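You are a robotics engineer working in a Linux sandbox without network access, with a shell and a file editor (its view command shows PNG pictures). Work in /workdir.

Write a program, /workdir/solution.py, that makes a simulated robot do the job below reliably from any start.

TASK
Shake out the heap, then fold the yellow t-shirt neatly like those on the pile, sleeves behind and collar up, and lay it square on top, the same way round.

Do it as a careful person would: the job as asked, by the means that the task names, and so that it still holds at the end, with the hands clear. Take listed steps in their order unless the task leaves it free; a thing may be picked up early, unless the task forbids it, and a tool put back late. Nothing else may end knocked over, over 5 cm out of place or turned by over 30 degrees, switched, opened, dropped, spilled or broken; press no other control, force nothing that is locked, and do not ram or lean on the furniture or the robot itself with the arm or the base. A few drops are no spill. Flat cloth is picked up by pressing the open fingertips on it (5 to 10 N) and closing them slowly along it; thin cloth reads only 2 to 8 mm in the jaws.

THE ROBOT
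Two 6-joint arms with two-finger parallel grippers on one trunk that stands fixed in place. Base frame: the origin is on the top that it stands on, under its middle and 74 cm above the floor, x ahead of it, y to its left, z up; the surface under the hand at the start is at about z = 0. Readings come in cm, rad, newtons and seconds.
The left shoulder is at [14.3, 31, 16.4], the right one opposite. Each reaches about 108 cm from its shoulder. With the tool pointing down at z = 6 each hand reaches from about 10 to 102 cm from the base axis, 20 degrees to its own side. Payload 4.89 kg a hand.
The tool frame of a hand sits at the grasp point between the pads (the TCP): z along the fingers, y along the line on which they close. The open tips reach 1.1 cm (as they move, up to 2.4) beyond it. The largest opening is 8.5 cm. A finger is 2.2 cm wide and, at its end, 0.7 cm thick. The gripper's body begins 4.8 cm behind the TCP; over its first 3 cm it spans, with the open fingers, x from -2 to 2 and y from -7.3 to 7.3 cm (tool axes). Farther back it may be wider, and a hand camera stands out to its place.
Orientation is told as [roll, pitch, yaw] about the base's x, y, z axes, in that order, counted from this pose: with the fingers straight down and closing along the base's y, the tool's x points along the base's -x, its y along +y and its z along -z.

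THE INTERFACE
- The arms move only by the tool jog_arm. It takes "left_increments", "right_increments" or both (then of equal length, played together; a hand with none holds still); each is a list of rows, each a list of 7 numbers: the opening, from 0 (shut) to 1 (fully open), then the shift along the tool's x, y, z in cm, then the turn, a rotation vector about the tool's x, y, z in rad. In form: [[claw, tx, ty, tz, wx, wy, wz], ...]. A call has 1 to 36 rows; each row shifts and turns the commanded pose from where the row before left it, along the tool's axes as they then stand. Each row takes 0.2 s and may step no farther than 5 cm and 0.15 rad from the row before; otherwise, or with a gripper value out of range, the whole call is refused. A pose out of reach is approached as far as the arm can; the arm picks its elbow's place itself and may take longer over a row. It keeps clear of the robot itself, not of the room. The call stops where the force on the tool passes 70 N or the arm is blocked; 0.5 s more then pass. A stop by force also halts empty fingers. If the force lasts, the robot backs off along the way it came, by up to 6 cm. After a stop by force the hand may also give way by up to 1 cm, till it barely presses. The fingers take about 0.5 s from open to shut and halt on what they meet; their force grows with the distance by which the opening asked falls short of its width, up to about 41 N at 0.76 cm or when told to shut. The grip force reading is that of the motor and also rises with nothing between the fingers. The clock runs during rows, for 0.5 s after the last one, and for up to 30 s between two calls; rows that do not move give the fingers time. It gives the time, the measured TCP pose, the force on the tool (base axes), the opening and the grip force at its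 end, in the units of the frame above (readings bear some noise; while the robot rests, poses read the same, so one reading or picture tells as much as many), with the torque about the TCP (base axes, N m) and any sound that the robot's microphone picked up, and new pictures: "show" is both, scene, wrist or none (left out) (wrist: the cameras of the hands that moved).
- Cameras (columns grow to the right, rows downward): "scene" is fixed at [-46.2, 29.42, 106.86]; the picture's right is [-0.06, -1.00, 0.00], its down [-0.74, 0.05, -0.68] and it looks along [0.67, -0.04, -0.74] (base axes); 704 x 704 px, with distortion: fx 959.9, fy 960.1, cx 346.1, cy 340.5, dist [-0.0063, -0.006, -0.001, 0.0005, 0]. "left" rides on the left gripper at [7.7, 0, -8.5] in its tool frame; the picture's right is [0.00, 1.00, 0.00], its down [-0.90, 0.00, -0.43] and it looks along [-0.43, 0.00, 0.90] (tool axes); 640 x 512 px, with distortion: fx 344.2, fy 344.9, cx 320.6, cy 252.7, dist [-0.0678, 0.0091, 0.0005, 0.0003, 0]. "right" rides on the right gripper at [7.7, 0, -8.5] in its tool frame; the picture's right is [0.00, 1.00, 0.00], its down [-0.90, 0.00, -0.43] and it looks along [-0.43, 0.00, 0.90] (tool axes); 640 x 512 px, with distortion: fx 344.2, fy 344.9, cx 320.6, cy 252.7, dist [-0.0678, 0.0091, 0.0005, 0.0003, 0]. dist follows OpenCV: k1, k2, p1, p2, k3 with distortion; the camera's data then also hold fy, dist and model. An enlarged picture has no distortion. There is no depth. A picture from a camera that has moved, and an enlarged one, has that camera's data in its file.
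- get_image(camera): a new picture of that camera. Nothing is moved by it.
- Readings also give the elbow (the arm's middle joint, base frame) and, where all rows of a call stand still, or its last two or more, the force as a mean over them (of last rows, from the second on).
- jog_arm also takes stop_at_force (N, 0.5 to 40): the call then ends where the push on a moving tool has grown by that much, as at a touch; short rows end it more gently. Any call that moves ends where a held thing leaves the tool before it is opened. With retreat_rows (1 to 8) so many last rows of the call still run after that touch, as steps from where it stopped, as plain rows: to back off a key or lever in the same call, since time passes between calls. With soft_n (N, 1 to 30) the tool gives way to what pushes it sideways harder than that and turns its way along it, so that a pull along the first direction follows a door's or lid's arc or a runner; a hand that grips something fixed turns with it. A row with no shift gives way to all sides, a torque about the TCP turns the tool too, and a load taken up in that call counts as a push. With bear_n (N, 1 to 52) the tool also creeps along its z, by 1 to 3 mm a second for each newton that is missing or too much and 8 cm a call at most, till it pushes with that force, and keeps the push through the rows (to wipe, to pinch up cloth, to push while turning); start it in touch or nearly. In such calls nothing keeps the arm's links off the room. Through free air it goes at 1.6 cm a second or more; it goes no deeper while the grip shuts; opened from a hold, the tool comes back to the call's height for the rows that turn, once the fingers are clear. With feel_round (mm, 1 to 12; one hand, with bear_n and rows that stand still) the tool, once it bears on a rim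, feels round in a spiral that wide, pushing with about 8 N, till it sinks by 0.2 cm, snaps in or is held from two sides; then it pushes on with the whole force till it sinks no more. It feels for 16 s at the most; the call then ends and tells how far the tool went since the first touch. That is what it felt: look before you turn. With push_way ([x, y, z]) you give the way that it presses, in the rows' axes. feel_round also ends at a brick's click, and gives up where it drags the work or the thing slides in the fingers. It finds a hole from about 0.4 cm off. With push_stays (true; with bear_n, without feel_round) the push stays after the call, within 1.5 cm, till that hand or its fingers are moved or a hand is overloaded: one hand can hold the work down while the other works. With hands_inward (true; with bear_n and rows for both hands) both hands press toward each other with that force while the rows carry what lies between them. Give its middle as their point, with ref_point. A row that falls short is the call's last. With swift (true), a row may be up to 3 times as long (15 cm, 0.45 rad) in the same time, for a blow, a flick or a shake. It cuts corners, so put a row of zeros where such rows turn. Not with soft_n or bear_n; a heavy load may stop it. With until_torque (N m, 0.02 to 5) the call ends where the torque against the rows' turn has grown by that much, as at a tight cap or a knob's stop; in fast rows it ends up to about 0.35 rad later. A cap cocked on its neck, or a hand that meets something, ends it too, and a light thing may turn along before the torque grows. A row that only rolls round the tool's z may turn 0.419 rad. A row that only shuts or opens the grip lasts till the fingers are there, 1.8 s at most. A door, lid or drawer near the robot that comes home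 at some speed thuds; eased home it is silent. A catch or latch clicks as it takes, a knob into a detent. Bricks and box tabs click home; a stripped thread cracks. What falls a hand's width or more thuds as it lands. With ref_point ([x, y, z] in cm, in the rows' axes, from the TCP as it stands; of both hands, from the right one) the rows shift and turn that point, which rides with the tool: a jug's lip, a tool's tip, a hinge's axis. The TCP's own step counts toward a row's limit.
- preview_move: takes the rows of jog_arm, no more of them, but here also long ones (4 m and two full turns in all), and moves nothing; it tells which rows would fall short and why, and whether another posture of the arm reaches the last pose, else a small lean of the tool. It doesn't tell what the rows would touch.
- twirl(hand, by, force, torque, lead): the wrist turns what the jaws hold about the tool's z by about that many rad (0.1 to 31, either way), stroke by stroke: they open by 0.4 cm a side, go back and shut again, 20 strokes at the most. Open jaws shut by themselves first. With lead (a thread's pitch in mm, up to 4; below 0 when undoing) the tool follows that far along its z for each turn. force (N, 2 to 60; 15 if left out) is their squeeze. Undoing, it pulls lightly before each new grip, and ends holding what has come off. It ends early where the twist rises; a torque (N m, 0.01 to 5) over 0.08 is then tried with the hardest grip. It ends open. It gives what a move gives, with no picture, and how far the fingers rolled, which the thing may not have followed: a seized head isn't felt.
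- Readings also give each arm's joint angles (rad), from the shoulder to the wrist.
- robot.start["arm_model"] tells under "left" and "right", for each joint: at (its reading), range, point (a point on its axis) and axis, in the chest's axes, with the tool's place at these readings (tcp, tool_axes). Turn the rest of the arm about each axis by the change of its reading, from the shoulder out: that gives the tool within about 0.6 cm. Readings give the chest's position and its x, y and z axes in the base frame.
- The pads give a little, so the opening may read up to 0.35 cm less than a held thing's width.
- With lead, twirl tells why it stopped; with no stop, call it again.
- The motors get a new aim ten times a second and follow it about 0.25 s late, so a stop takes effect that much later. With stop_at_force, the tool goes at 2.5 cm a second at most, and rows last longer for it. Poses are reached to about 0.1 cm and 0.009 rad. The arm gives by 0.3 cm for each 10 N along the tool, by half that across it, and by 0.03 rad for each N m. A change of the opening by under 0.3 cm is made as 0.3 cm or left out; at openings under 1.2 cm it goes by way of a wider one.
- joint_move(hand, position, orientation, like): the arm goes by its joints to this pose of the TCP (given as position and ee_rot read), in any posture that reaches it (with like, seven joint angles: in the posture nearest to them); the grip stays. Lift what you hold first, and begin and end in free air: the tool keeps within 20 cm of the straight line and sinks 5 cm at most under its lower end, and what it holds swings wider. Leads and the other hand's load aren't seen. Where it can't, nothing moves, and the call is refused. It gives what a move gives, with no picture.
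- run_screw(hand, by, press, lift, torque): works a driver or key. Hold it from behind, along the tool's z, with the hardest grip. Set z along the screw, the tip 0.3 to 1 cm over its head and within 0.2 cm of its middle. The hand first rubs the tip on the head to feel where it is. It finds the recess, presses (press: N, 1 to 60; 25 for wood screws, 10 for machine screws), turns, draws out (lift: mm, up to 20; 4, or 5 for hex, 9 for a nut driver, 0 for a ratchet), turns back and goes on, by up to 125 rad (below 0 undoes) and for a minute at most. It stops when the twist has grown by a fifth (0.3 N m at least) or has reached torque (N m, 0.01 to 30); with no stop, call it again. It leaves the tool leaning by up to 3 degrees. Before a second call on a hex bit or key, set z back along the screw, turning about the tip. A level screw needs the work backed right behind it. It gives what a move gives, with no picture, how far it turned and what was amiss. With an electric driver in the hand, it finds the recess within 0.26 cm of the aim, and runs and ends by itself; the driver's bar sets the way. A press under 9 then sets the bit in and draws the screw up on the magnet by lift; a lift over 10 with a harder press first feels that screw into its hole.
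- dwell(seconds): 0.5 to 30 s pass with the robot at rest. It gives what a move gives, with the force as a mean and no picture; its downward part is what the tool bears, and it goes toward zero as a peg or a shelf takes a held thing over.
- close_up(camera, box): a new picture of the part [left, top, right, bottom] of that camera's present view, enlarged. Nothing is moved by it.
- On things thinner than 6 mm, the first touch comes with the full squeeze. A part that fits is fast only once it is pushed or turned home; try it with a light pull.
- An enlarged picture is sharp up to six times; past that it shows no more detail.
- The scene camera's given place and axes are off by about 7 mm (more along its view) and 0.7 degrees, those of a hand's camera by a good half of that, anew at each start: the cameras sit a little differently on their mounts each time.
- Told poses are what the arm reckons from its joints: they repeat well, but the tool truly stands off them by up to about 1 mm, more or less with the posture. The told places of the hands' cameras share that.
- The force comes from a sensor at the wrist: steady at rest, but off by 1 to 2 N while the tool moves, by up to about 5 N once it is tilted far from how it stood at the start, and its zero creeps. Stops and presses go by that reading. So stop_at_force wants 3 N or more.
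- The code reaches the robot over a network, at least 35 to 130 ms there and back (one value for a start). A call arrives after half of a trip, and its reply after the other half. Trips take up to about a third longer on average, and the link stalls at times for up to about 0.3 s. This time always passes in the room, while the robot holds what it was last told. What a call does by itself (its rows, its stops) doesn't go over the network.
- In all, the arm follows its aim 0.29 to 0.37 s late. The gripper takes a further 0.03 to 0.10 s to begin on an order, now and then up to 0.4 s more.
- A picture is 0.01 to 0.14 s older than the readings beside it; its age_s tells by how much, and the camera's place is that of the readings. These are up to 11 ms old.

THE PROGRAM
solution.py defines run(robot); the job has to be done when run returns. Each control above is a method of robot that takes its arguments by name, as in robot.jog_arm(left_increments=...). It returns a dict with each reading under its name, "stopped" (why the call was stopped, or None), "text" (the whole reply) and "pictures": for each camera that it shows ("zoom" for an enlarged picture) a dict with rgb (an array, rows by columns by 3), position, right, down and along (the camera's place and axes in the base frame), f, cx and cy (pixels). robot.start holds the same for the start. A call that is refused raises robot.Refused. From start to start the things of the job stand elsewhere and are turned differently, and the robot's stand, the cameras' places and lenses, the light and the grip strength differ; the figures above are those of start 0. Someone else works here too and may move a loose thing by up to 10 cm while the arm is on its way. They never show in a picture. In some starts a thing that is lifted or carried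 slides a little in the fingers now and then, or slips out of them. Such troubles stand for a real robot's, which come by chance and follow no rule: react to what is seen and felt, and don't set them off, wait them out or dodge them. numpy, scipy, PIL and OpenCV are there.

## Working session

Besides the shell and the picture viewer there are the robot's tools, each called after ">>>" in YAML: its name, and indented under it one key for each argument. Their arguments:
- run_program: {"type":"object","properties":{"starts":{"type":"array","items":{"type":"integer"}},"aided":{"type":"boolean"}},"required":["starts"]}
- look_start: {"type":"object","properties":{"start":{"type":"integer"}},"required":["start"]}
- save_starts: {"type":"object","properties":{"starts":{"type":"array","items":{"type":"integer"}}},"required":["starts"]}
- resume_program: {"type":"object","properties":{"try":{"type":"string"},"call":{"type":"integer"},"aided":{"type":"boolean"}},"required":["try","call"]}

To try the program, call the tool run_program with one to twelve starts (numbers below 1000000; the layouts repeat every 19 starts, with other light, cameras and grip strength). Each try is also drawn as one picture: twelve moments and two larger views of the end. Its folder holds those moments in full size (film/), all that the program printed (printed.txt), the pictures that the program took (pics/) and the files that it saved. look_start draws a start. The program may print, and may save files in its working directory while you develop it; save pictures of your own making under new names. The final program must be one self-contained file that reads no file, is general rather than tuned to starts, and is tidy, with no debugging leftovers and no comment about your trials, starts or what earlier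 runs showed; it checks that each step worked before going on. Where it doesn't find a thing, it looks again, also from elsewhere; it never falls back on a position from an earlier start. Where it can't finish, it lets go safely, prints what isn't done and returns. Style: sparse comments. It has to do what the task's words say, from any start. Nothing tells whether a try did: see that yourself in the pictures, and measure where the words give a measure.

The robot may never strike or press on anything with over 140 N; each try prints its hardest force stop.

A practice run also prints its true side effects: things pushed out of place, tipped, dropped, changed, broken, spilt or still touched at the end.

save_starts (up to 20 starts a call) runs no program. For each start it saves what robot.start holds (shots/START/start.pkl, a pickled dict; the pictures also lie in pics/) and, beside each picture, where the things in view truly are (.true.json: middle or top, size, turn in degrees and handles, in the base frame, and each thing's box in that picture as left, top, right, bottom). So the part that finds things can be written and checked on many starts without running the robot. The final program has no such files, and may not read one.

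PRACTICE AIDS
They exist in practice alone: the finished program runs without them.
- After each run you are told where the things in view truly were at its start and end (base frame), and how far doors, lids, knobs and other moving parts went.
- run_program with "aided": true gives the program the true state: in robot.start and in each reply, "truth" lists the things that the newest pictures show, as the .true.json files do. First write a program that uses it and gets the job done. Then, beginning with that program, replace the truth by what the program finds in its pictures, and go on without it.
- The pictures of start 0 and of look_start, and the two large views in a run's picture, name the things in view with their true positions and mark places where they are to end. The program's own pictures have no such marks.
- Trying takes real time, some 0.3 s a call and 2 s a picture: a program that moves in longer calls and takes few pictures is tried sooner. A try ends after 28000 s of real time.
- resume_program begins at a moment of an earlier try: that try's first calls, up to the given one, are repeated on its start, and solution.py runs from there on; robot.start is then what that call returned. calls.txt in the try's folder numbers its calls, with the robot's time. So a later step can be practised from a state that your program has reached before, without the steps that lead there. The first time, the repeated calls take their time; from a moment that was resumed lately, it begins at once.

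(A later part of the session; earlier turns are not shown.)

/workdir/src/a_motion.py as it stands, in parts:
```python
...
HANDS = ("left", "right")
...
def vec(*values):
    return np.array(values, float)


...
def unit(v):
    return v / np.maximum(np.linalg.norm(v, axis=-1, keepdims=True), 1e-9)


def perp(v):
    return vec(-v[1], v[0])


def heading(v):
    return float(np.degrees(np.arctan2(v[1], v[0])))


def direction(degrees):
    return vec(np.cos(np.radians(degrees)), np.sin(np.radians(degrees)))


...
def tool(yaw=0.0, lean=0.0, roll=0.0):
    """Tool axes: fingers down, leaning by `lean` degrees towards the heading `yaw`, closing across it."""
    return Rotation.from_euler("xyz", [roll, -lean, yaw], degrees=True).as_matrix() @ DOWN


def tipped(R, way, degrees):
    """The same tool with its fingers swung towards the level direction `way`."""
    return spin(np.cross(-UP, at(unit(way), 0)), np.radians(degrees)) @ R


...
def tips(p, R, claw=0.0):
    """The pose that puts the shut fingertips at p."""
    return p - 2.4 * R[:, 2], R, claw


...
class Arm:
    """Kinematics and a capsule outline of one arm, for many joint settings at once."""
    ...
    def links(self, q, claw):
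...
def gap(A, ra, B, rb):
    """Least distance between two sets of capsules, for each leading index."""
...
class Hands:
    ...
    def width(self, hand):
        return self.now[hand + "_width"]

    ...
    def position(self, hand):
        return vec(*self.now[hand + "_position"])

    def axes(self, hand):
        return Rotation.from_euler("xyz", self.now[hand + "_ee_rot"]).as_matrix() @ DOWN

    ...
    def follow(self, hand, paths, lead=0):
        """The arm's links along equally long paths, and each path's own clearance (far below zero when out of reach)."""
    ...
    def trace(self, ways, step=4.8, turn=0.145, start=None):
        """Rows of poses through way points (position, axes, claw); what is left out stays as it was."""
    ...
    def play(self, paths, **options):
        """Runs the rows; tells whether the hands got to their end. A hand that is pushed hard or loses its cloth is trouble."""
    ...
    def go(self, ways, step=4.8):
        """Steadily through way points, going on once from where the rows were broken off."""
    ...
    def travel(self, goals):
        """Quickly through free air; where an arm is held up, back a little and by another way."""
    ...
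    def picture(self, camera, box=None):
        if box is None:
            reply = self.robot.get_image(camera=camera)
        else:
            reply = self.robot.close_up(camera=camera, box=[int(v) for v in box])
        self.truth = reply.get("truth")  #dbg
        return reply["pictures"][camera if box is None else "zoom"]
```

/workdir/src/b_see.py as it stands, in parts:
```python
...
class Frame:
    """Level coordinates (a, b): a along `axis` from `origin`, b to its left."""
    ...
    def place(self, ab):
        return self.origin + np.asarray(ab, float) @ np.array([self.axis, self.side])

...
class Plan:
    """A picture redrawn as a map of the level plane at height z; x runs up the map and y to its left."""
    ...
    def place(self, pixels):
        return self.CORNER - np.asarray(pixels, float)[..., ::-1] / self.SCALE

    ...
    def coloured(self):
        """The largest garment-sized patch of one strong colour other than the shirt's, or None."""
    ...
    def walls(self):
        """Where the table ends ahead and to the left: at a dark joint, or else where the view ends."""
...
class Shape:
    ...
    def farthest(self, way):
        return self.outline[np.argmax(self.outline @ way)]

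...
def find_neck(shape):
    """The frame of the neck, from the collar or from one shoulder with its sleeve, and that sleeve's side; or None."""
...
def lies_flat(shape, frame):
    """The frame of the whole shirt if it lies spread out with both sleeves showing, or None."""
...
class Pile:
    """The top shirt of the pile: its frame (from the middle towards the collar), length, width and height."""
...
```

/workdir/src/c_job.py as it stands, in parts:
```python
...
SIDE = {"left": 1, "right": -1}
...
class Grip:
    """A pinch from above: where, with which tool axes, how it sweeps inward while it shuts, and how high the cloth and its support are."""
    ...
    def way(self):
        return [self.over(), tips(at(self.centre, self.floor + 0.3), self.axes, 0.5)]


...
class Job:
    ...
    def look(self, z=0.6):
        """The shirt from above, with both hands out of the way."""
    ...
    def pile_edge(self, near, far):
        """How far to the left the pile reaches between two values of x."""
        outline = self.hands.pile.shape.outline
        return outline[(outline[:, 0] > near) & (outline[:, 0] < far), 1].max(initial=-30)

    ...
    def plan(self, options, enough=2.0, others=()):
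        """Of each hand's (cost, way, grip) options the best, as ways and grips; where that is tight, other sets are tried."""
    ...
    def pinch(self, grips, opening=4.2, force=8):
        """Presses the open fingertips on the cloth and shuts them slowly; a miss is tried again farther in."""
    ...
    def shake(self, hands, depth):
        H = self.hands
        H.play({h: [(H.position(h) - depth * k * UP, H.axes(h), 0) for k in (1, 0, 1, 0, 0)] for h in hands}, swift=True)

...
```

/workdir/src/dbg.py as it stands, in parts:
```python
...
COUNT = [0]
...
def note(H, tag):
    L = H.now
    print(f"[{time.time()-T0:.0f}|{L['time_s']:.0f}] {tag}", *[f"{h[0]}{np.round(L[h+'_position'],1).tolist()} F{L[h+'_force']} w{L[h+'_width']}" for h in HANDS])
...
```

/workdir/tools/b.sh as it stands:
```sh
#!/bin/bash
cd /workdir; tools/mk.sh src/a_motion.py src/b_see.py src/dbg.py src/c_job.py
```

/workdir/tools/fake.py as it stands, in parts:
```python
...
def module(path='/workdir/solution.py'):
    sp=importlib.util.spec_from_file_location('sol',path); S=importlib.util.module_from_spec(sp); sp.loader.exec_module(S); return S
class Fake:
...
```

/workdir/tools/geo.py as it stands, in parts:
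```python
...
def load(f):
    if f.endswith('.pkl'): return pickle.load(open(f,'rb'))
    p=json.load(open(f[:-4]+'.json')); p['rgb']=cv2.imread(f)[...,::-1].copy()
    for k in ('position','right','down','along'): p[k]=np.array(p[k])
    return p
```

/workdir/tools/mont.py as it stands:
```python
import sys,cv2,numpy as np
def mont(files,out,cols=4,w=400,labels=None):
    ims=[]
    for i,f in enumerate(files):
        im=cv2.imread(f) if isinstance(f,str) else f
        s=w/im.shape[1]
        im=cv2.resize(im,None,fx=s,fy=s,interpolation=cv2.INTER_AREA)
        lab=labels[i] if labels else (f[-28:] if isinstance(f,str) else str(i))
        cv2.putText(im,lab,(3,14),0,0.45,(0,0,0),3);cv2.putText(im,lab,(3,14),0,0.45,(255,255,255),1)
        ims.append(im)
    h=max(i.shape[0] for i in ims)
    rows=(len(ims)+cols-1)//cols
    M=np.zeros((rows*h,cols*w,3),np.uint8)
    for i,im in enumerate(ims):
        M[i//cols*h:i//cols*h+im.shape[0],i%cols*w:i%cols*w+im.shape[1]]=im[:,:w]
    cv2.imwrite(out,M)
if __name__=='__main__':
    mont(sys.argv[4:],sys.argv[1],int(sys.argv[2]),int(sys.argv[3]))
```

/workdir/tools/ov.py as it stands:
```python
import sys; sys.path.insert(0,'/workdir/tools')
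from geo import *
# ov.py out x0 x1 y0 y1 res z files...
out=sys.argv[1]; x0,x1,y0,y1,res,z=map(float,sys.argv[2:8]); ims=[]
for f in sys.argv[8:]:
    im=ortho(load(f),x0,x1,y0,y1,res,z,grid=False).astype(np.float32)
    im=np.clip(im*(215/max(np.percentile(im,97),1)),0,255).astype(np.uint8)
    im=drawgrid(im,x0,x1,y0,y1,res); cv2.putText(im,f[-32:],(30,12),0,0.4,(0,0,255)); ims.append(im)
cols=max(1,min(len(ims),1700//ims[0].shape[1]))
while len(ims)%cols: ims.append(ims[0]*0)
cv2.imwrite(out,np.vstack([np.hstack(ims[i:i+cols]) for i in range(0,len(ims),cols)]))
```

```bash
cd /workdir; tools/b.sh; cat > /tmp/t8.py <<'E'
import sys; sys.path.insert(0,'/workdir/tools')
from fake import *
S=module()
F=Fake(S,7); J=S.Job(F); H=J.hands; H.walls=S.vec(64.3,55.4)
H.travel({h:(S.vec(42,18.5+15*s,50),S.tool(0,0),0) for h,s in S.SIDE.items()})
for lane in (18.5,26):
  for h,s in S.SIDE.items():
    print(lane,h)
    for x in (20,17,14,11):
        res=[]
        for yaw in (0,-30,30,-60,60,-90,90):
            for lean in (0,-15,-30,-45):
                p=S.tips(S.vec(x,lane+15*s,47),S.tipped(S.tool(yaw),(1,0),lean))
                L,room=H.follow(h,[[p]],lead=6)
                L=L[0,0]
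                cloth=np.array([[(x,lane-24,z),(x,lane+24,z)] for z in (4,8,12,16,20)]+[[(x,lane-17,z),(x,lane+17,z)] for z in (24,28,32,36,40)],float)
                g=S.gap(L[:5],S.Arm.RADII[:5],cloth,np.zeros(10))
                res.append((round(min(room[0],g+1),1),round(room[0],1),round(float(g),1),yaw,lean))
        print('  x',x,[tuple(map(float,r)) for r in sorted(res,reverse=True)[:5]])
E
python3 /tmp/t8.py
```

```text
18.5 left
  x 20 [(6.1, 6.6, 5.1, 30.0, -30.0), (6.0, 6.6, 5.0, 90.0, -30.0), (6.0, 6.6, 5.0, 60.0, -30.0), (6.0, 6.6, 5.0, -90.0, -30.0), (6.0, 6.0, 5.5, 30.0, -45.0)]
  x 17 [(3.2, 6.1, 2.2, 90.0, -45.0), (3.2, 6.1, 2.2, 60.0, -45.0), (3.2, 6.1, 2.2, 30.0, -45.0), (3.2, 6.1, 2.2, -90.0, -45.0), (3.2, 4.8, 2.2, 0.0, -45.0)]
  x 14 [(-0.1, 6.3, -1.1, 90.0, -45.0), (-0.1, 6.3, -1.1, 60.0, -45.0), (-0.1, 6.3, -1.1, 30.0, -45.0), (-0.1, 6.3, -1.1, -90.0, -45.0), (-0.1, 4.4, -1.1, 0.0, -45.0)]
  x 11 [(-3.4, 6.6, -4.4, 90.0, -45.0), (-3.4, 6.6, -4.4, 60.0, -45.0), (-3.4, 6.6, -4.4, 30.0, -45.0), (-3.4, 6.6, -4.4, -90.0, -45.0), (-3.4, 3.8, -4.4, 0.0, -45.0)]
18.5 right
  x 20 [(16.4, 16.4, 27.5, 0.0, -45.0), (16.3, 16.3, 29.3, 0.0, -30.0), (15.7, 15.7, 27.5, -30.0, -45.0), (14.8, 14.8, 30.7, 30.0, -15.0), (14.7, 14.7, 30.7, 0.0, -15.0)]
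  x 17 [(16.6, 16.6, 26.6, 0.0, -45.0), (16.3, 16.3, 28.0, 0.0, -30.0), (15.8, 15.8, 26.6, -30.0, -45.0), (15.3, 15.3, 27.9, 30.0, -30.0), (14.9, 14.9, 29.5, 30.0, -15.0)]
  x 14 [(16.3, 16.3, 25.6, 0.0, -45.0), (16.2, 16.2, 26.8, 0.0, -30.0), (15.9, 15.9, 25.6, -30.0, -45.0), (15.7, 15.7, 26.8, 30.0, -30.0), (15.1, 15.1, 28.4, 30.0, -15.0)]
  x 11 [(16.2, 16.2, 25.9, 0.0, -30.0), (16.1, 16.1, 24.5, 0.0, -45.0), (16.0, 16.0, 25.9, 30.0, -30.0), (16.0, 16.0, 24.5, -30.0, -45.0), (15.6, 15.6, 24.5, 30.0, -45.0)]
26 left
  x 20 [(1.8, 2.9, 0.8, 90.0, -30.0), (1.8, 2.9, 0.8, 60.0, -30.0), (1.8, 2.9, 0.8, 30.0, -30.0), (1.8, 2.9, 0.8, 0.0, -30.0), (1.8, 2.9, 0.8, -30.0, -30.0)]
  x 17 [(-0.6, 1.6, -1.6, 90.0, -45.0), (-0.6, 1.6, -1.6, 60.0, -45.0), (-0.6, 1.6, -1.6, 30.0, -45.0), (-0.6, 1.6, -1.6, 0.0, -45.0), (-0.6, 1.6, -1.6, -60.0, -45.0)]
  x 14 [(-4.3, 2.4, -5.3, 90.0, -45.0), (-4.3, 2.4, -5.3, 60.0, -45.0), (-4.3, 2.4, -5.3, 30.0, -45.0), (-4.3, 2.4, -5.3, -60.0, -45.0), (-4.3, 2.4, -5.3, -90.0, -45.0)]
  x 11 [(-4.8, 6.0, -5.8, 90.0, -30.0), (-4.8, 6.0, -5.8, 60.0, -30.0), (-4.8, 5.5, -5.8, -60.0, -30.0), (-4.8, 4.2, -5.8, -90.0, -30.0), (-4.8, 4.1, -5.8, -30.0, -30.0)]
26 right
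  x 20 [(15.3, 15.3, 32.9, 30.0, -30.0), (15.2, 15.2, 32.8, 0.0, -30.0), (15.1, 15.1, 32.9, 30.0, -15.0), (14.7, 14.7, 32.7, -30.0, -30.0), (14.5, 14.5, 32.9, 0.0, -15.0)]
  x 17 [(16.2, 16.2, 33.2, 0.0, -30.0), (16.0, 16.0, 33.2, 30.0, -30.0), (15.3, 15.3, 30.1, 30.0, -45.0), (15.3, 15.3, 30.1, 0.0, -45.0), (15.3, 15.3, 30.1, -30.0, -45.0)]
  x 14 [(16.2, 16.2, 33.4, 30.0, -30.0), (16.1, 16.1, 33.4, 0.0, -30.0), (15.8, 15.8, 31.3, 30.0, -45.0), (15.8, 15.8, 31.3, 0.0, -45.0), (15.8, 15.8, 31.3, -30.0, -45.0)]
  x 11 [(16.4, 16.4, 33.1, 30.0, -30.0), (16.1, 16.1, 33.1, 0.0, -30.0), (15.6, 15.6, 31.4, 30.0, -45.0), (15.6, 15.6, 31.4, 0.0, -45.0), (15.6, 15.6, 31.4, -30.0, -45.0)]
```

```bash
cd /workdir; cat tools/mk.sh; cat > src/x0.py <<'E'


def setup(robot, folder, pile_file="v01_pile.pkl", z=5.7):
    job = Job(robot); H = job.hands
    pic = pickle.load(open(f"/workdir/runs/{folder}/{pile_file}", "rb"))
    H.walls = pic["walls"]
    H.pile = Pile(Plan(pic, z, H.walls).coloured())
    job.lane = float(np.clip(job.pile_edge(21, 29) + 29.5, 18.5, max(18.5, min(26, H.walls[1] - 34))))
    for h in HANDS:
        if H.width(h) < 1.0: H.claw[h] = 0
    print("lane", job.lane, "pile", H.pile.frame.origin)
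    return job, H

def snap(H, cam, tag, box=None):
    COUNT[0] += 1
    p = H.picture(cam, box); name = f"v{COUNT[0]:02d}_{tag}"
    cv2.imwrite(name + ".png", p["rgb"][..., ::-1]); pickle.dump(p, open(name + ".pkl", "wb"))
E
cat > src/x1.py <<'E'

def lay_by_hem(self, shirt, variant):
    H = self.hands
    corners = {s: shirt.farthest(unit(vec(1, 0.8 * s))) for s in (1, -1)}
    side = unit(corners[1] - corners[-1]); axis = -perp(side)
    print("corners", corners)
    options = {}
    for h, s in SIDE.items():
        centre = corners[s] - 2.0 * axis - 1.0 * s * side
        centre = centre - axis * max(0, centre[0] - H.walls[0] + 6.3)
        grips = [(abs(off) / 20 + lean / 30, Grip(centre, tool(heading(axis) + off, lean), -s * side, 2.1)) for off, lean in product((0, 15, -15), (0, 15, 21, 27, 34))]
        options[h] = [(cost, grip.way(), grip) for cost, grip in grips]
    self.pinch(self.plan(options)[1])
    def pose(s, x, z, lean=0, span=28.0):
        return tips(vec(x, self.lane + s * span / 2, z), tool(0, lean))
    H.go({h: [(H.position(h) - 8 * H.axes(h)[:, 2] + vec(-3, 0, 0),), pose(s, 40, 51, -10)] for h, s in SIDE.items()})
    self.shake(HANDS, 8)
    snap(H, "scene", "hang")
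    end = H.walls[0] - 5.3
    if variant == 0:
        H.go({h: [pose(s, 18, 48, -30)] for h, s in SIDE.items()}, 3)
        H.go({h: [pose(s, 18, 46, -30), pose(s, 38, 24, 0), pose(s, end, 2.0, 32)] for h, s in SIDE.items()}, 4)
    elif variant == 1:
        H.play(H.trace({h: [pose(s, 19, 47, -25), pose(s, 20, 42, -25), pose(s, 38, 24, 0), pose(s, end, 2.0, 32)] for h, s in SIDE.items()}, [8, 5.1, 5, 4], 0.3), swift=True)
    else:
        H.play(H.trace({h: [pose(s, 20, 46, -25), pose(s, 22, 38, -25), pose(s, 38, 23, 0), pose(s, end, 2.0, 32)] for h, s in SIDE.items()}, [11, 9, 6, 4], 0.3), swift=True)
    note(H, "hem laid")

def run(robot):
    job, H = setup(robot, "019_start7")
    shirt = job.look()
    for variant in (0, 1, 2):
        lay_by_hem(job, shirt, variant)
        shirt = job.look()
        neck = find_neck(shirt)
        if neck: lies_flat(shirt, neck[0])
E
tools/mk.sh src/a_motion.py src/b_see.py src/dbg.py src/c_job.py src/x0.py src/x1.py; cat > /tmp/fx.py <<'E'
import sys,os; sys.path.insert(0,'/workdir/tools')
from fake import *
S=module(); os.makedirs('/tmp/fk',exist_ok=True); os.chdir('/tmp/fk'); S.keep=lambda *a:None; S.snap=lambda *a:None
half=np.array([S.NAPE,(1.2,3),S.NECK,S.SHOULDER,S.CUFF,S.CUFF_END,S.ARMPIT,S.HEM-(2,0)]); full=np.vstack([half,half[::-1]*(1,-1)])
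F=Fake(S,7,lambda F:[(S.Frame((14,18.5),S.direction(0)).place(full),1,(160,120,25))])
S.run(F); print(F.st['time_s'])
E
python3 /tmp/fx.py
```

```text
#!/bin/bash
cd /workdir; cat "$@" > solution.py; python3 -m py_compile solution.py
lane 18.5 pile [ 14.65385563 -21.77516058]
corners {1: array([58.92500551, 35.31396778]), -1: array([58.84501351,  1.60604022])}
    choose: room 2.7 cost 1.8
[1|7] pinched l[55.9, 32.2, 3.3] F[0.0, 0.0, 0.0] w0.3 r[55.8, 4.7, 3.3] F[0.0, 0.0, 0.0] w0.3
[1|18] hem laid l[58.1, 32.5, 4.0] F[0.0, 0.0, 0.0] w0.3 r[58.1, 4.5, 4.0] F[0.0, 0.0, 0.0] w0.3
    neck fits [0.1, 0.12, 0.11]
    flat? sides 0.26 hem [45.1 45.2] sleeves -26.2 26.1 [13.8 18.5] -0.1
corners {1: array([58.92500551, 35.31396778]), -1: array([58.84501351,  1.60604022])}
    choose: room 2.7 cost 1.8
[1|28] pinched l[55.9, 32.2, 3.3] F[0.0, 0.0, 0.0] w0.3 r[55.8, 4.7, 3.3] F[0.0, 0.0, 0.0] w0.3
[1|37] hem laid l[58.1, 32.5, 4.0] F[0.0, 0.0, 0.0] w0.3 r[58.1, 4.5, 4.0] F[0.0, 0.0, 0.0] w0.3
    neck fits [0.1, 0.12, 0.11]
    flat? sides 0.26 hem [45.1 45.2] sleeves -26.2 26.1 [13.8 18.5] -0.1
corners {1: array([58.92500551, 35.31396778]), -1: array([58.84501351,  1.60604022])}
    choose: room 2.7 cost 1.8
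[2|46] pinched l[55.9, 32.2, 3.3] F[0.0, 0.0, 0.0] w0.3 r[55.8, 4.7, 3.3] F[0.0, 0.0, 0.0] w0.3
[2|55] hem laid l[58.1, 32.5, 4.0] F[0.0, 0.0, 0.0] w0.3 r[58.1, 4.5, 4.0] F[0.0, 0.0, 0.0] w0.3
    neck fits [0.1, 0.12, 0.11]
    flat? sides 0.26 hem [45.1 45.2] sleeves -26.2 26.1 [13.8 18.5] -0.1
58.400000000000006
```

>>> resume_program:
  try: "019_start7"
  call: 47
  aided: true

```text
start 7: the program ran to its end; ended at 178 s after 36 calls; force stops 0; side effects: none; picture: runs/020_start7/film.png
truly, at the start (base frame, cm): yellow t-shirt middle [28.8, 20.2, 3.5], its own corners (two of the hem, then the upper outer ends) [[20.9, 22.0, 0.2], [28.7, 22.5, 0.1], [28.6, 10.1, 0.1], [24.1, 28.4, 0.3]], the middle of its top edge [36.9, 13.4, 0.2], 17% lying open
truly, at the end (base frame, cm): yellow t-shirt middle [39.1, 18.2, 0.5], its own corners (two of the hem, then the upper outer ends) [[63.4, 35.4, 0.9], [64.2, 4.8, 0.9], [27.1, 1.7, 0.1], [25.7, 39.7, 1.6]], the middle of its top edge [18.2, 16.9, 0.7], 89% lying open; folded blue t-shirt middle [15.0, -21.4, 5.2], turned -97.0 degrees; folded red t-shirt middle [15.2, -22.5, 3.1], turned -96.0 degrees; folded grey t-shirt middle [15.8, -22.2, 1.0], turned -98.0 degrees
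lane 18.5 pile [ 14.65385563 -21.77516058]
  v01_look area 1363
    truth H [[52.3, 36.4, 0.6], [57.7, 3.8, 1.2]] S [[24.5, -2.1, 0.1], [17.4, 36.5, 2.3]] N [13.9, 18.4, 0.2] open 0.77 top 4.8
    truth blue [15.0, -21.4, 5.2] -7.0
corners {1: array([53.16282434, 36.14084691]), -1: array([57.53044529,  4.45657266])}
    choose: room 2.4 cost 0.7
[970|107] pinched l[51.7, 32.9, 2.6] F[-0.1, 1.8, 9.7] w0.35 r[54.8, 7.2, 2.8] F[2.0, -1.4, 8.9] w0.33
[1111|119] hem laid l[58.2, 32.5, 4.0] F[-1.1, -0.4, -1.1] w0.33 r[58.2, 4.4, 4.1] F[-0.4, 1.1, -1.0] w0.33
  v03_look area 1508
    truth H [[61.1, 35.5, 0.8], [61.6, 3.6, 0.8]] S [[28.6, 1.0, 0.1], [22.9, 35.8, 2.9]] N [16.4, 17.4, 0.6] open 0.84 top 3.6
    neck fits [0.68, 0.65, 0.89]
corners {1: array([61.31488345, 35.14606256]), -1: array([62.50991172,  4.11146195])}
    choose: room 2.7 cost 2.3
[1235|136] pinched l[57.8, 32.0, 2.8] F[-0.6, 2.2, 8.6] w0.33 r[57.8, 7.0, 2.8] F[0.8, -0.2, 9.4] w0.59
[1372|147] hem laid l[58.1, 32.6, 4.0] F[-1.2, -2.0, -0.4] w0.29 r[58.0, 4.4, 4.1] F[-0.7, 2.7, -0.4] w0.64
  v05_look area 1588
    truth H [[62.6, 32.8, 0.5], [62.5, 2.5, 0.6]] S [[27.3, 1.9, 0.1], [24.1, 36.6, 0.7]] N [15.7, 16.5, 0.2] open 0.89 top 3.1
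    neck fits [0.29, 0.82, 0.91]
    flat? sides 0.47 hem [47.2 47.7] sleeves -19.8 21.3 [15.  16.6] 2.1
corners {1: array([62.18943456, 33.23541492]), -1: array([62.66196915,  3.41604216])}
    choose: room 2.7 cost 2.3
[1512|164] pinched l[57.9, 30.1, 2.8] F[-1.5, 0.1, 8.3] w0.35 r[57.9, 6.5, 2.8] F[-0.9, -2.6, 9.5] w0.64
[1647|173] hem laid l[58.3, 32.5, 4.1] F[-1.0, -4.2, -0.4] w0.35 r[57.9, 4.2, 4.1] F[-0.6, 4.7, -0.1] w0.33
  v07_look area 1578
    truth H [[63.4, 35.4, 0.9], [64.2, 4.8, 0.9]] S [[27.1, 1.7, 0.1], [25.7, 39.7, 1.6]] N [18.2, 16.9, 0.7] open 0.89 top 2.8
    neck fits [1.08, 0.91, 1.16]
```

```bash
cd /workdir; R=runs/020_start7; python3 tools/ov.py view/a.png 8 66 -12 48 9 1 $R/v03_look.pkl $R/v05_look.pkl $R/v07_look.pkl; python3 tools/mont.py view/b.png 3 540 $R/v0[246]_hang.png; python3 -c "
import cv2,numpy as np
a=cv2.imread('view/a.png');b=cv2.imread('view/b.png');cv2.imwrite('view/m.png',np.vstack([a,b]))"
```

```text
(no output)
```

View /workdir/view/m.png

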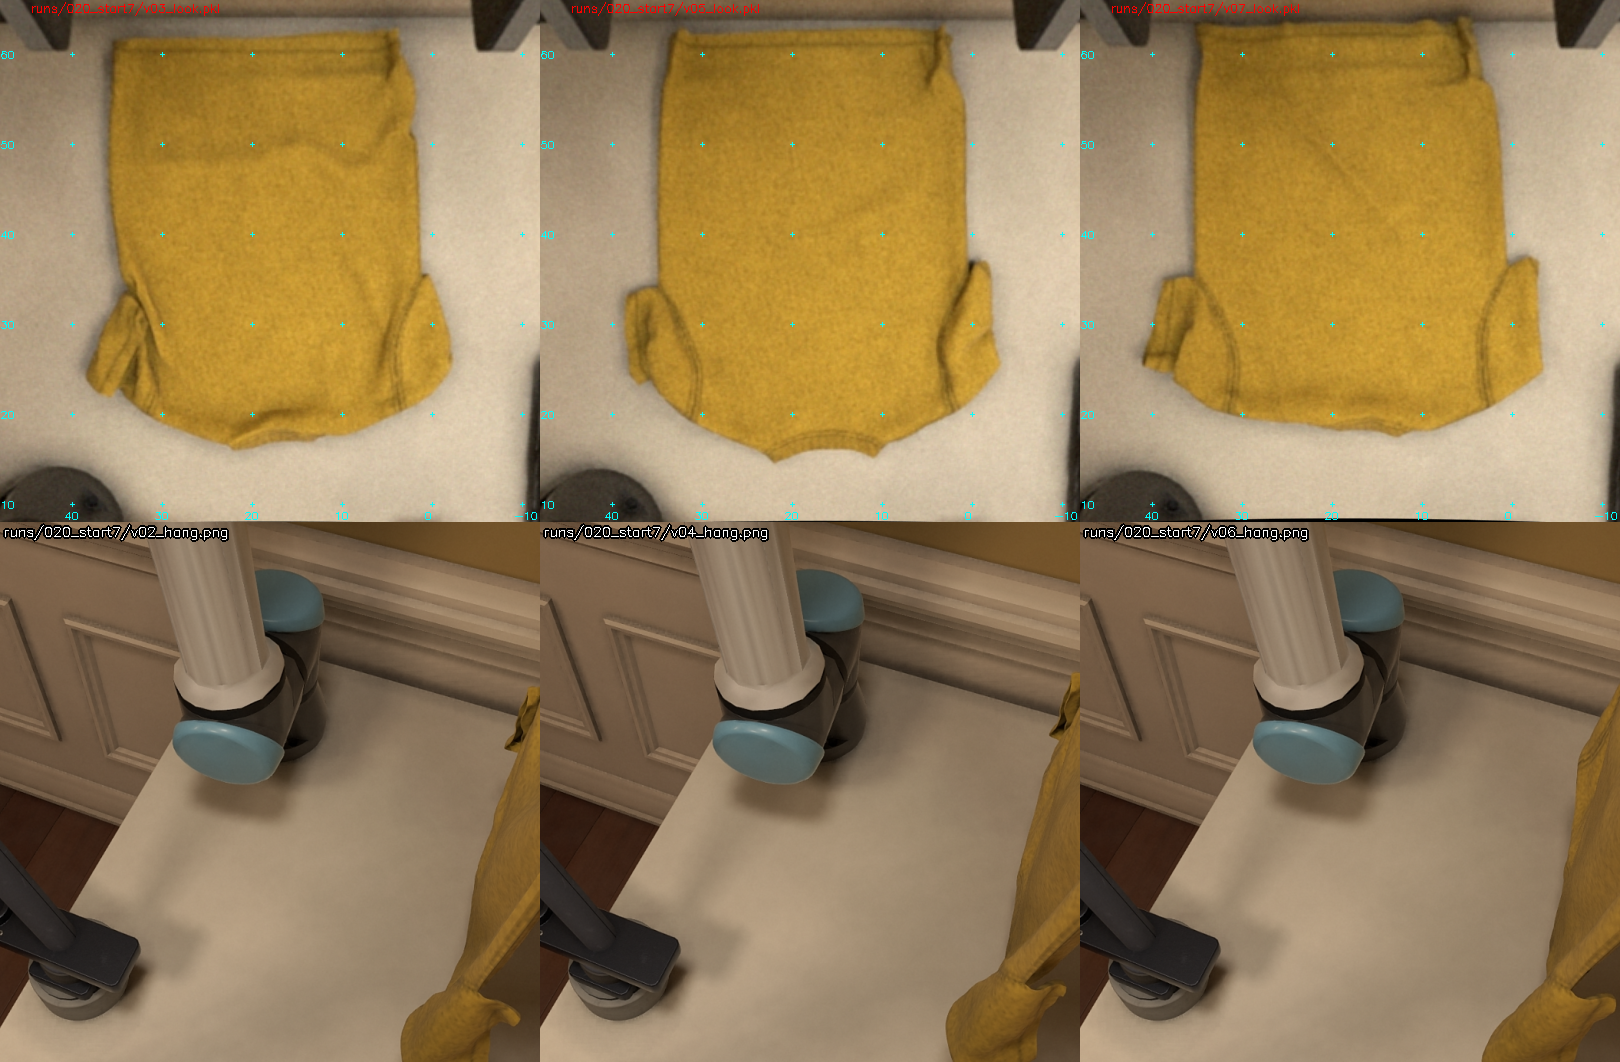

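```bash
cd /workdir; for s in 3 17 14 7 11 2; do echo == $s; grep -A2 "across" runs/019_start$s/printed.txt | grep "across\|_look\|truth H" | sed 's/F\[[^]]*\]//g' | cut -c1-150; done; R=runs/019_start; python3 tools/ov.py view/m.png 34 66 12 44 13 1 ${R}7/v05_look.pkl ${R}7/v07_look.pkl ${R}14/v05_look.pkl ${R}14/v07_look.pkl ${R}17/v05_look.pkl  ${R}3/v05_look.pkl ${R}14/v11_look.pkl ${R}2/v05_look.pkl ${R}11/v05_look.pkl ${R}3/v10_look.pkl ${R}7/v09_look.pkl
```

```text
== 3
[977|78] across l[54.4, 37.0, 3.5]  w0.37 r[54.5, -15.0, 3.5]  w0.64
  v05_look area 801
    truth H [[36.2, 5.7, 1.2], [55.7, -18.1, 1.6]] S [[38.9, -8.5, 0.1], [58.4, 36.9, 0.9]] N [41.6, 19.1, 0.2] open 0.47 top 3.7
[2421|220] across l[54.4, 37.0, 3.6]  w0.39 r[54.4, -11.8, 3.6]  w0.64
  v10_look area 1072
    truth H [[38.9, 6.8, 0.2], [55.8, -8.0, 2.7]] S [[22.3, 5.7, 0.3], [55.1, 37.0, 0.1]] N [36.2, 29.9, 0.2] open 0.62 top 3.8
== 17
[1008|74] across l[53.9, 37.0, 3.6]  w0.6 r[54.2, -15.2, 3.6]  w0.72
  v05_look area 854
    truth H [[35.4, 2.7, 0.6], [54.5, -16.8, 0.6]] S [[32.1, 2.1, 0.1], [52.1, 33.3, 0.6]] N [43.7, 27.1, 0.2] open 0.5 top 3.1
[1778|137] across l[54.0, 37.0, 3.6]  w0.32 r[54.1, -14.7, 3.6]  w0.64
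  v07_look area 1004
    truth H [[56.4, 39.8, 0.9], [38.5, 15.6, 0.3]] S [[56.3, -14.5, 1.1], [26.7, 17.8, 1.1]] N [39.7, -6.6, 0.2] open 0.58 top 3.0
[2421|200] across l[53.9, 37.2, 3.6]  w0.24 r[54.0, -17.1, 3.6]  w0.64
  v09_look area 1026
    truth H [[55.5, 38.5, 0.4], [39.8, 14.1, 1.0]] S [[57.3, -18.1, 1.1], [27.0, 18.7, 1.0]] N [38.5, -6.5, 0.2] open 0.6 top 2.4
[2874|262] across l[53.9, 37.3, 3.6]  w0.2 r[54.0, -16.7, 3.6]  w0.4
  v11_look area 988
    truth H [[55.7, 38.2, 0.8], [38.8, 13.8, 0.9]] S [[56.2, -15.8, 1.1], [27.9, 17.2, 1.2]] N [40.1, -8.4, 0.2] open 0.57 top 3.1
== 14
[903|71] across l[53.5, 36.9, 3.5]  w0.41 r[53.7, -17.0, 3.6]  w0.22
  v05_look area 944
    truth H [[34.2, 6.7, 0.9], [54.1, -16.7, 0.5]] S [[29.8, 3.7, 0.1], [50.9, 37.9, 1.3]] N [41.2, 29.5, 0.2] open 0.55 top 2.7
[1721|140] across l[53.6, 37.0, 3.6]  w0.67 r[53.8, -16.2, 3.7]  w0.33
  v07_look area 962
    truth H [[38.4, 4.3, 0.2], [55.6, -18.5, 0.2]] S [[26.8, 2.3, 1.0], [53.7, 30.0, 1.8]] N [41.6, 26.1, 0.2] open 0.56 top 4.0
[2719|252] across l[53.7, 36.9, 3.6]  w0.52 r[53.7, -15.5, 3.6]  w0.33
  v11_look area 878
    truth H [[36.4, 4.8, 0.2], [55.3, -17.5, 0.2]] S [[28.6, 4.2, 0.6], [57.8, 36.1, 0.7]] N [41.7, 28.8, 0.2] open 0.51 top 3.9
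== 7
[899|67] across l[53.9, 37.1, 3.5]  w0.35 r[54.0, -16.8, 3.5]  w0.24
  v05_look area 957
    truth H [[37.4, 7.0, 2.2], [54.2, -17.8, 0.8]] S [[29.5, -1.3, 0.1], [55.0, 36.0, 2.3]] N [39.1, 24.4, 0.2] open 0.55 top 3.2
[1625|126] across l[54.2, 37.0, 3.6]  w0.53 r[54.1, -15.1, 3.6]  w0.29
  v07_look area 900
    truth H [[43.9, 9.2, 0.2], [58.7, -12.3, 1.3]] S [[28.8, 3.1, 0.3], [54.2, 39.9, 1.3]] N [39.4, 29.2, 0.2] open 0.52 top 4.4
[2357|190] across l[54.1, 37.0, 3.5]  w0.4 r[54.2, -16.6, 3.6]  w0.29
  v09_look area 1126
    truth H [[40.6, 5.6, 0.6], [57.4, -18.3, 0.2]] S [[25.0, 0.1, 0.9], [62.4, 36.3, 0.7]] N [37.2, 25.5, 0.2] open 0.65 top 2.5
== 11
[1023|69] across l[53.5, 37.0, 3.4]  w0.36 r[53.7, -16.6, 3.5]  w0.4
  v05_look area 993
    truth H [[36.4, 6.9, 1.1], [53.6, -15.7, 0.2]] S [[27.8, -2.7, 0.2], [53.3, 38.1, 1.5]] N [36.0, 24.2, 0.3] open 0.57 top 2.7
== 2
[917|76] across l[54.1, 41.5, 3.5]  w0.36 r[54.1, -12.4, 3.5]  w0.76
  v05_look area 933
    truth H [[39.1, 9.2, 1.8], [56.6, -13.1, 0.2]] S [[32.6, -1.7, 0.5], [56.6, 40.3, 1.2]] N [39.0, 25.4, 0.2] open 0.53 top 3.4
```

View /workdir/view/m.png

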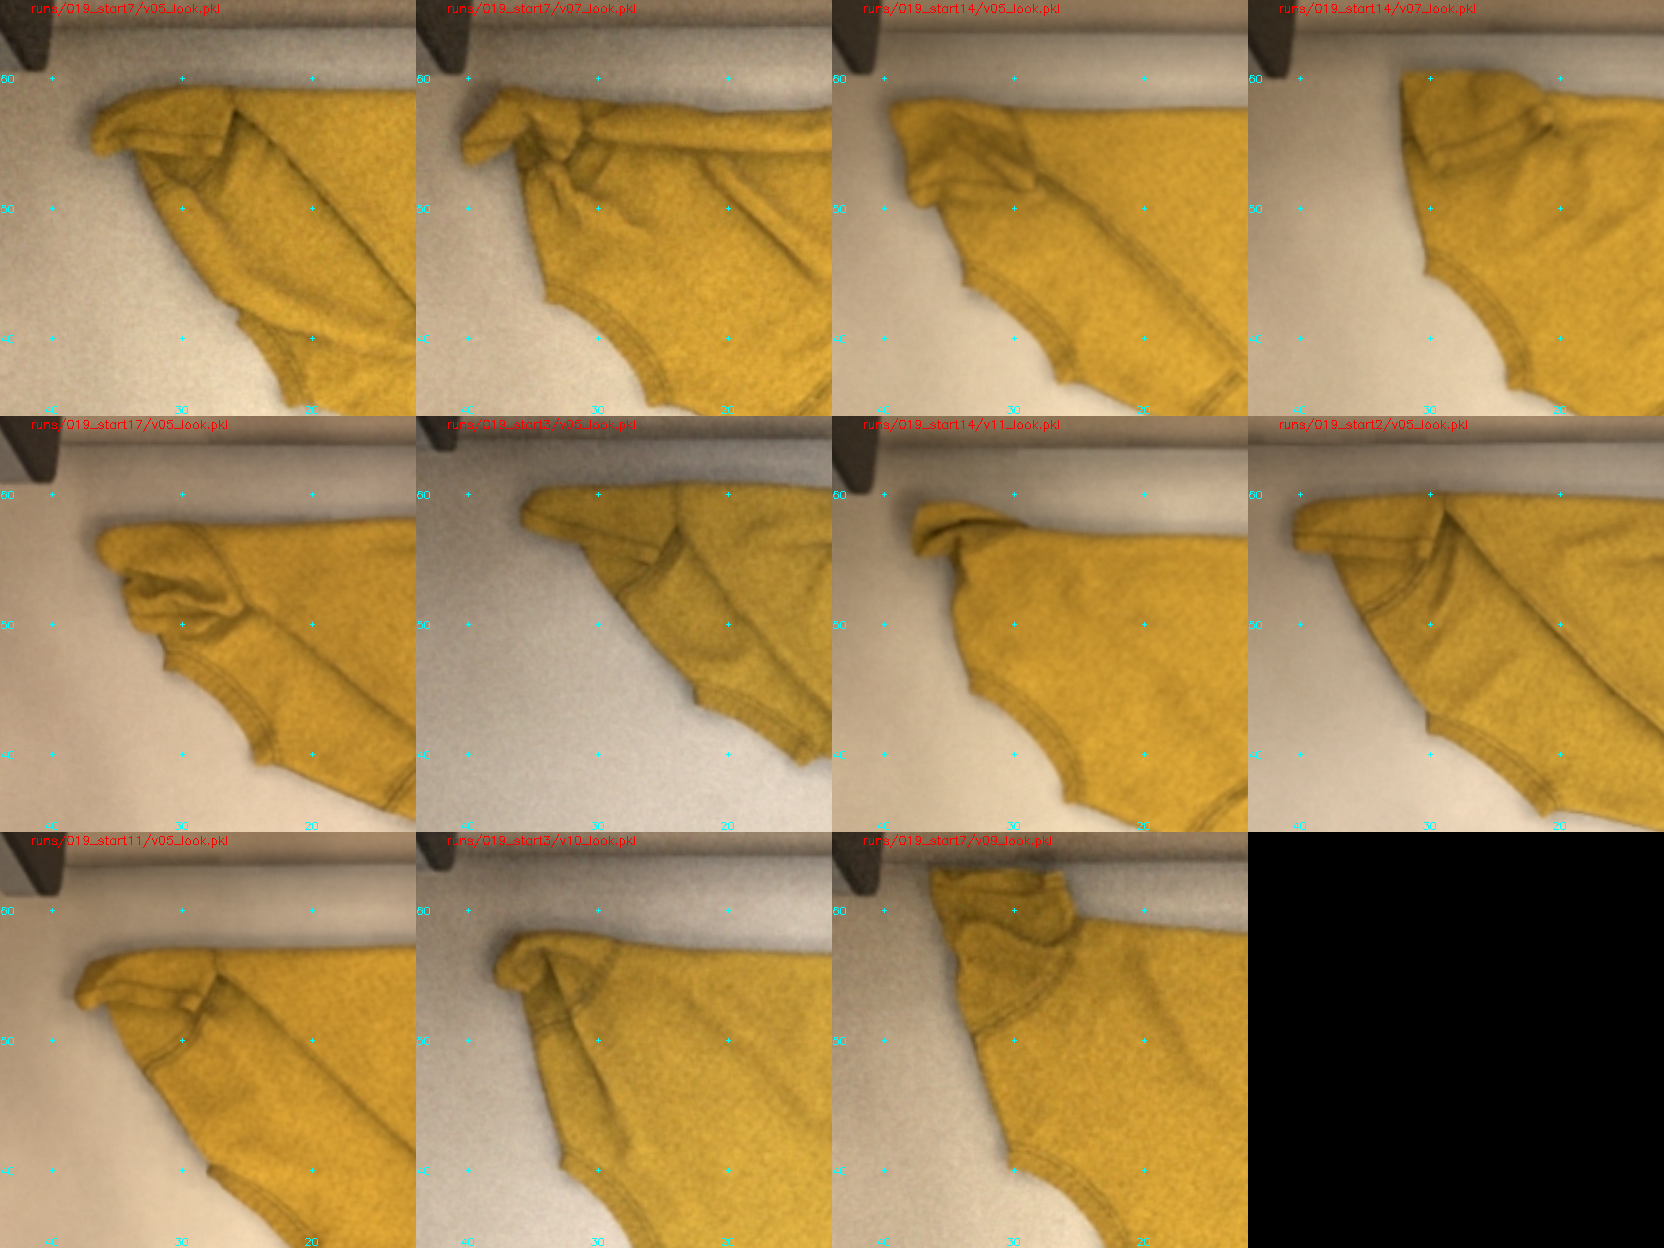

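```bash
cd /workdir; sed -n 59,88p runs/019_start3/printed.txt | cut -c1-420; echo; sed -n 68,102p runs/019_start14/printed.txt | cut -c1-330; cat tools/ed.py
```

```text
    choose: room 0.4 cost 4.7
    choose: room -0.1 cost 6.4
    left [23.4 -0.3] [ 0.  0. 19.] [ 0.  0. 19.]
    right [57.  6.] [  0. -21.  -1.] [-37. -17.  11.]
[2054|179] pinched l[23.6, 1.6, 2.6] F[-0.2, -0.6, 7.9] w0.39 r[56.6, 8.2, 2.9] F[-0.1, -1.3, 7.8] w0.39
  tight 1.0 (1.0, 'left', 'joint/reach', 0)
  tight 0.1 (0.1, 'left', 'own', 'cam', 4)
fell short 7.9 time_s: 183.7
left_position: [23.97, 27.4, 4.66]
left_ee_rot: [-0.002, -0.002, 0.326]
left_force: [0.2, 0.2, 0.0]
left_wrist_torque: [-0.05, 0.02, 0.0]
left_width: 2.6
left_finger_force: 0.0
left_joint angles: [0.063, -0.557, 0.0, 2.775, 2.22, 1.571, 0.391]
left_elbow: [-16.5, 42.68, 52.49]
left han
fell short 7.9 time_s: 184.7
left_position: [23.99, 27.38, 4.65]
left_ee_rot: [0.0, -0.002, 0.326]
left_force: [0.2, 0.2, 0.2]
left_wrist_torque: [-0.04, 0.01, -0.01]
left_width: 2.6
left_finger_force: 0.1
left_joint angles: [0.066, -0.555, 0.0, 2.775, 2.222, 1.571, 0.393]
left_elbow: [-16.42, 42.79, 52.5]
left ha
Trying again: an arm was held up
[2116|185] trouble l[24.0, 27.4, 4.6] F[0.2, 0.2, 0.2] w2.6 r[56.5, 21.7, 3.6] F[0.7, -0.5, 0.0] w2.55
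  v09_look area 1116

    pairs [([[17.7, 36.7], [58.0, -0.8]], np.float64(54.9)), ([[16.0, 29.5], [58.0, -0.8]], np.float64(51.8)), ([[14.9, 24.8], [58.0, -0.8]], np.float64(50.1)), ([[57.8, 32.6], [20.9, -1.2]], np.float64(50.0))]
    choose: room 3.3 cost 3.1
fell short 4.0 time_s: 185.2
left_position: [26.06, 29.86, 14.54]
left_ee_rot: [0.011, 0.583, -0.619]
left_force: [1.4, 0.5, 0.5]
left_wrist_torque: [-0.11, 0.1, 0.08]
left_width: 4.25
left_finger_force: 0.1
left_joint angles: [0.204, -0.218, 0.0, 2.265, 1.51, 1.803, -0.353]
left_elbow: [-3.22, 43.2, 57.91]
left h
fell short 2.9 time_s: 189.7
left_position: [24.5, 31.1, 11.04]
left_ee_rot: [0.001, 0.618, -0.688]
left_force: [1.1, 0.7, 0.4]
left_wrist_torque: [-0.13, 0.07, 0.1]
left_width: 4.29
left_finger_force: 0.0
left_joint angles: [0.208, -0.192, 0.0, 2.36, 1.606, 1.843, -0.403]
left_elbow: [-2.11, 43.0, 58.09]
right_po
fell short 2.4 time_s: 193.9
left_position: [25.89, 30.58, 12.94]
left_ee_rot: [0.011, 0.562, -0.651]
left_force: [1.3, 0.7, 0.5]
left_wrist_torque: [-0.13, 0.1, 0.11]
left_width: 4.29
left_finger_force: 0.1
left_joint angles: [0.192, -0.227, 0.0, 2.318, 1.581, 1.82, -0.398]
left_elbow: [-3.48, 43.11, 57.79]
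left 
Trying again: an arm was held up
[2198|197] trouble l[34.2, 27.8, 24.2] F[0.3, 0.6, 0.0] w8.51 r[44.6, -9.0, 24.1] F[0.2, -0.1, -0.5] w4.25
  v09_look area 1408
class Ed:
    def __init__(s,p): s.p='/workdir/src/'+p; s.t=open(s.p).read()
    def rep(s,a,b):
        assert s.t.count(a)==1,(a,s.t.count(a)); s.t=s.t.replace(a,b); return s
    def between(s,a,b,new):
        assert s.t.count(a)==1,(a,s.t.count(a))
        i=s.t.index(a); j=s.t.index(b,i) if b else len(s.t); s.t=s.t[:i]+new+s.t[j:]; return s
    def save(s): open(s.p,'w').write(s.t)
```

```bash
cd /workdir; cat > /tmp/t9.py <<'E'
import sys,re,glob; sys.path.insert(0,'/workdir/tools')
from fake import *
S=module()
F=Fake(S,14); A=F.arms['left']; r=S.Arm.RADII
N = "base sh up el fore w1 w2 w3 palm cam box heel tips".split()
for q,c in (([0.204,-0.218,2.265,1.51,1.803,-0.353],.5),([0.208,-0.192,2.36,1.606,1.843,-0.403],.5),([0.192,-0.227,2.318,1.581,1.82,-0.398],.5),([0.063,-0.557,2.775,2.22,1.571,0.391],.3)):
    L=A.links(np.array([q]),np.array([c]))
    g=sorted((round(float(S.gap(L[:,a:a+1],r[a:a+1],L[:,b:b+1],r[b:b+1])[0]),1),N[a],N[b]) for a in range(5,13) for b in range(5) if a>=8 or b<3)
    print(g[:6])
E
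python3 /tmp/t9.py; sed -n 68,102p runs/019_start14/printed.txt | grep -n "right_pos\|right" | head; sed -n 1,200p runs/019_start14/calls.txt | sed -n 72,92p
```

```text
[(7.7, 'cam', 'fore'), (13.7, 'palm', 'fore'), (14.2, 'tips', 'sh'), (14.7, 'cam', 'base'), (14.9, 'heel', 'sh'), (15.1, 'cam', 'sh')]
[(7.0, 'cam', 'fore'), (11.9, 'cam', 'base'), (12.4, 'cam', 'sh'), (12.9, 'tips', 'sh'), (13.1, 'heel', 'sh'), (13.1, 'tips', 'base')]
[(7.3, 'cam', 'fore'), (13.2, 'cam', 'base'), (13.7, 'cam', 'sh'), (13.7, 'palm', 'fore'), (13.8, 'tips', 'sh'), (14.2, 'heel', 'sh')]
[(1.9, 'cam', 'sh'), (3.0, 'cam', 'up'), (3.0, 'w1', 'base'), (4.0, 'w2', 'up'), (4.4, 'w1', 'up'), (4.6, 'w2', 'sh')]
22:right_po
72 182.8 s jog_arm
73 183.0 s get_image
74 185.2 s jog_arm
75 186.6 s jog_arm
76 188.2 s jog_arm
77 189.7 s jog_arm
78 190.9 s jog_arm
79 192.4 s jog_arm
80 193.9 s jog_arm
81 195.2 s jog_arm
82 196.9 s jog_arm
83 198.5 s jog_arm
84 198.7 s get_image
85 201.2 s jog_arm
86 202.6 s jog_arm
87 211.0 s jog_arm
88 214.2 s jog_arm
89 216.1 s jog_arm
90 220.5 s jog_arm
91 222.3 s jog_arm
92 223.9 s jog_arm
```

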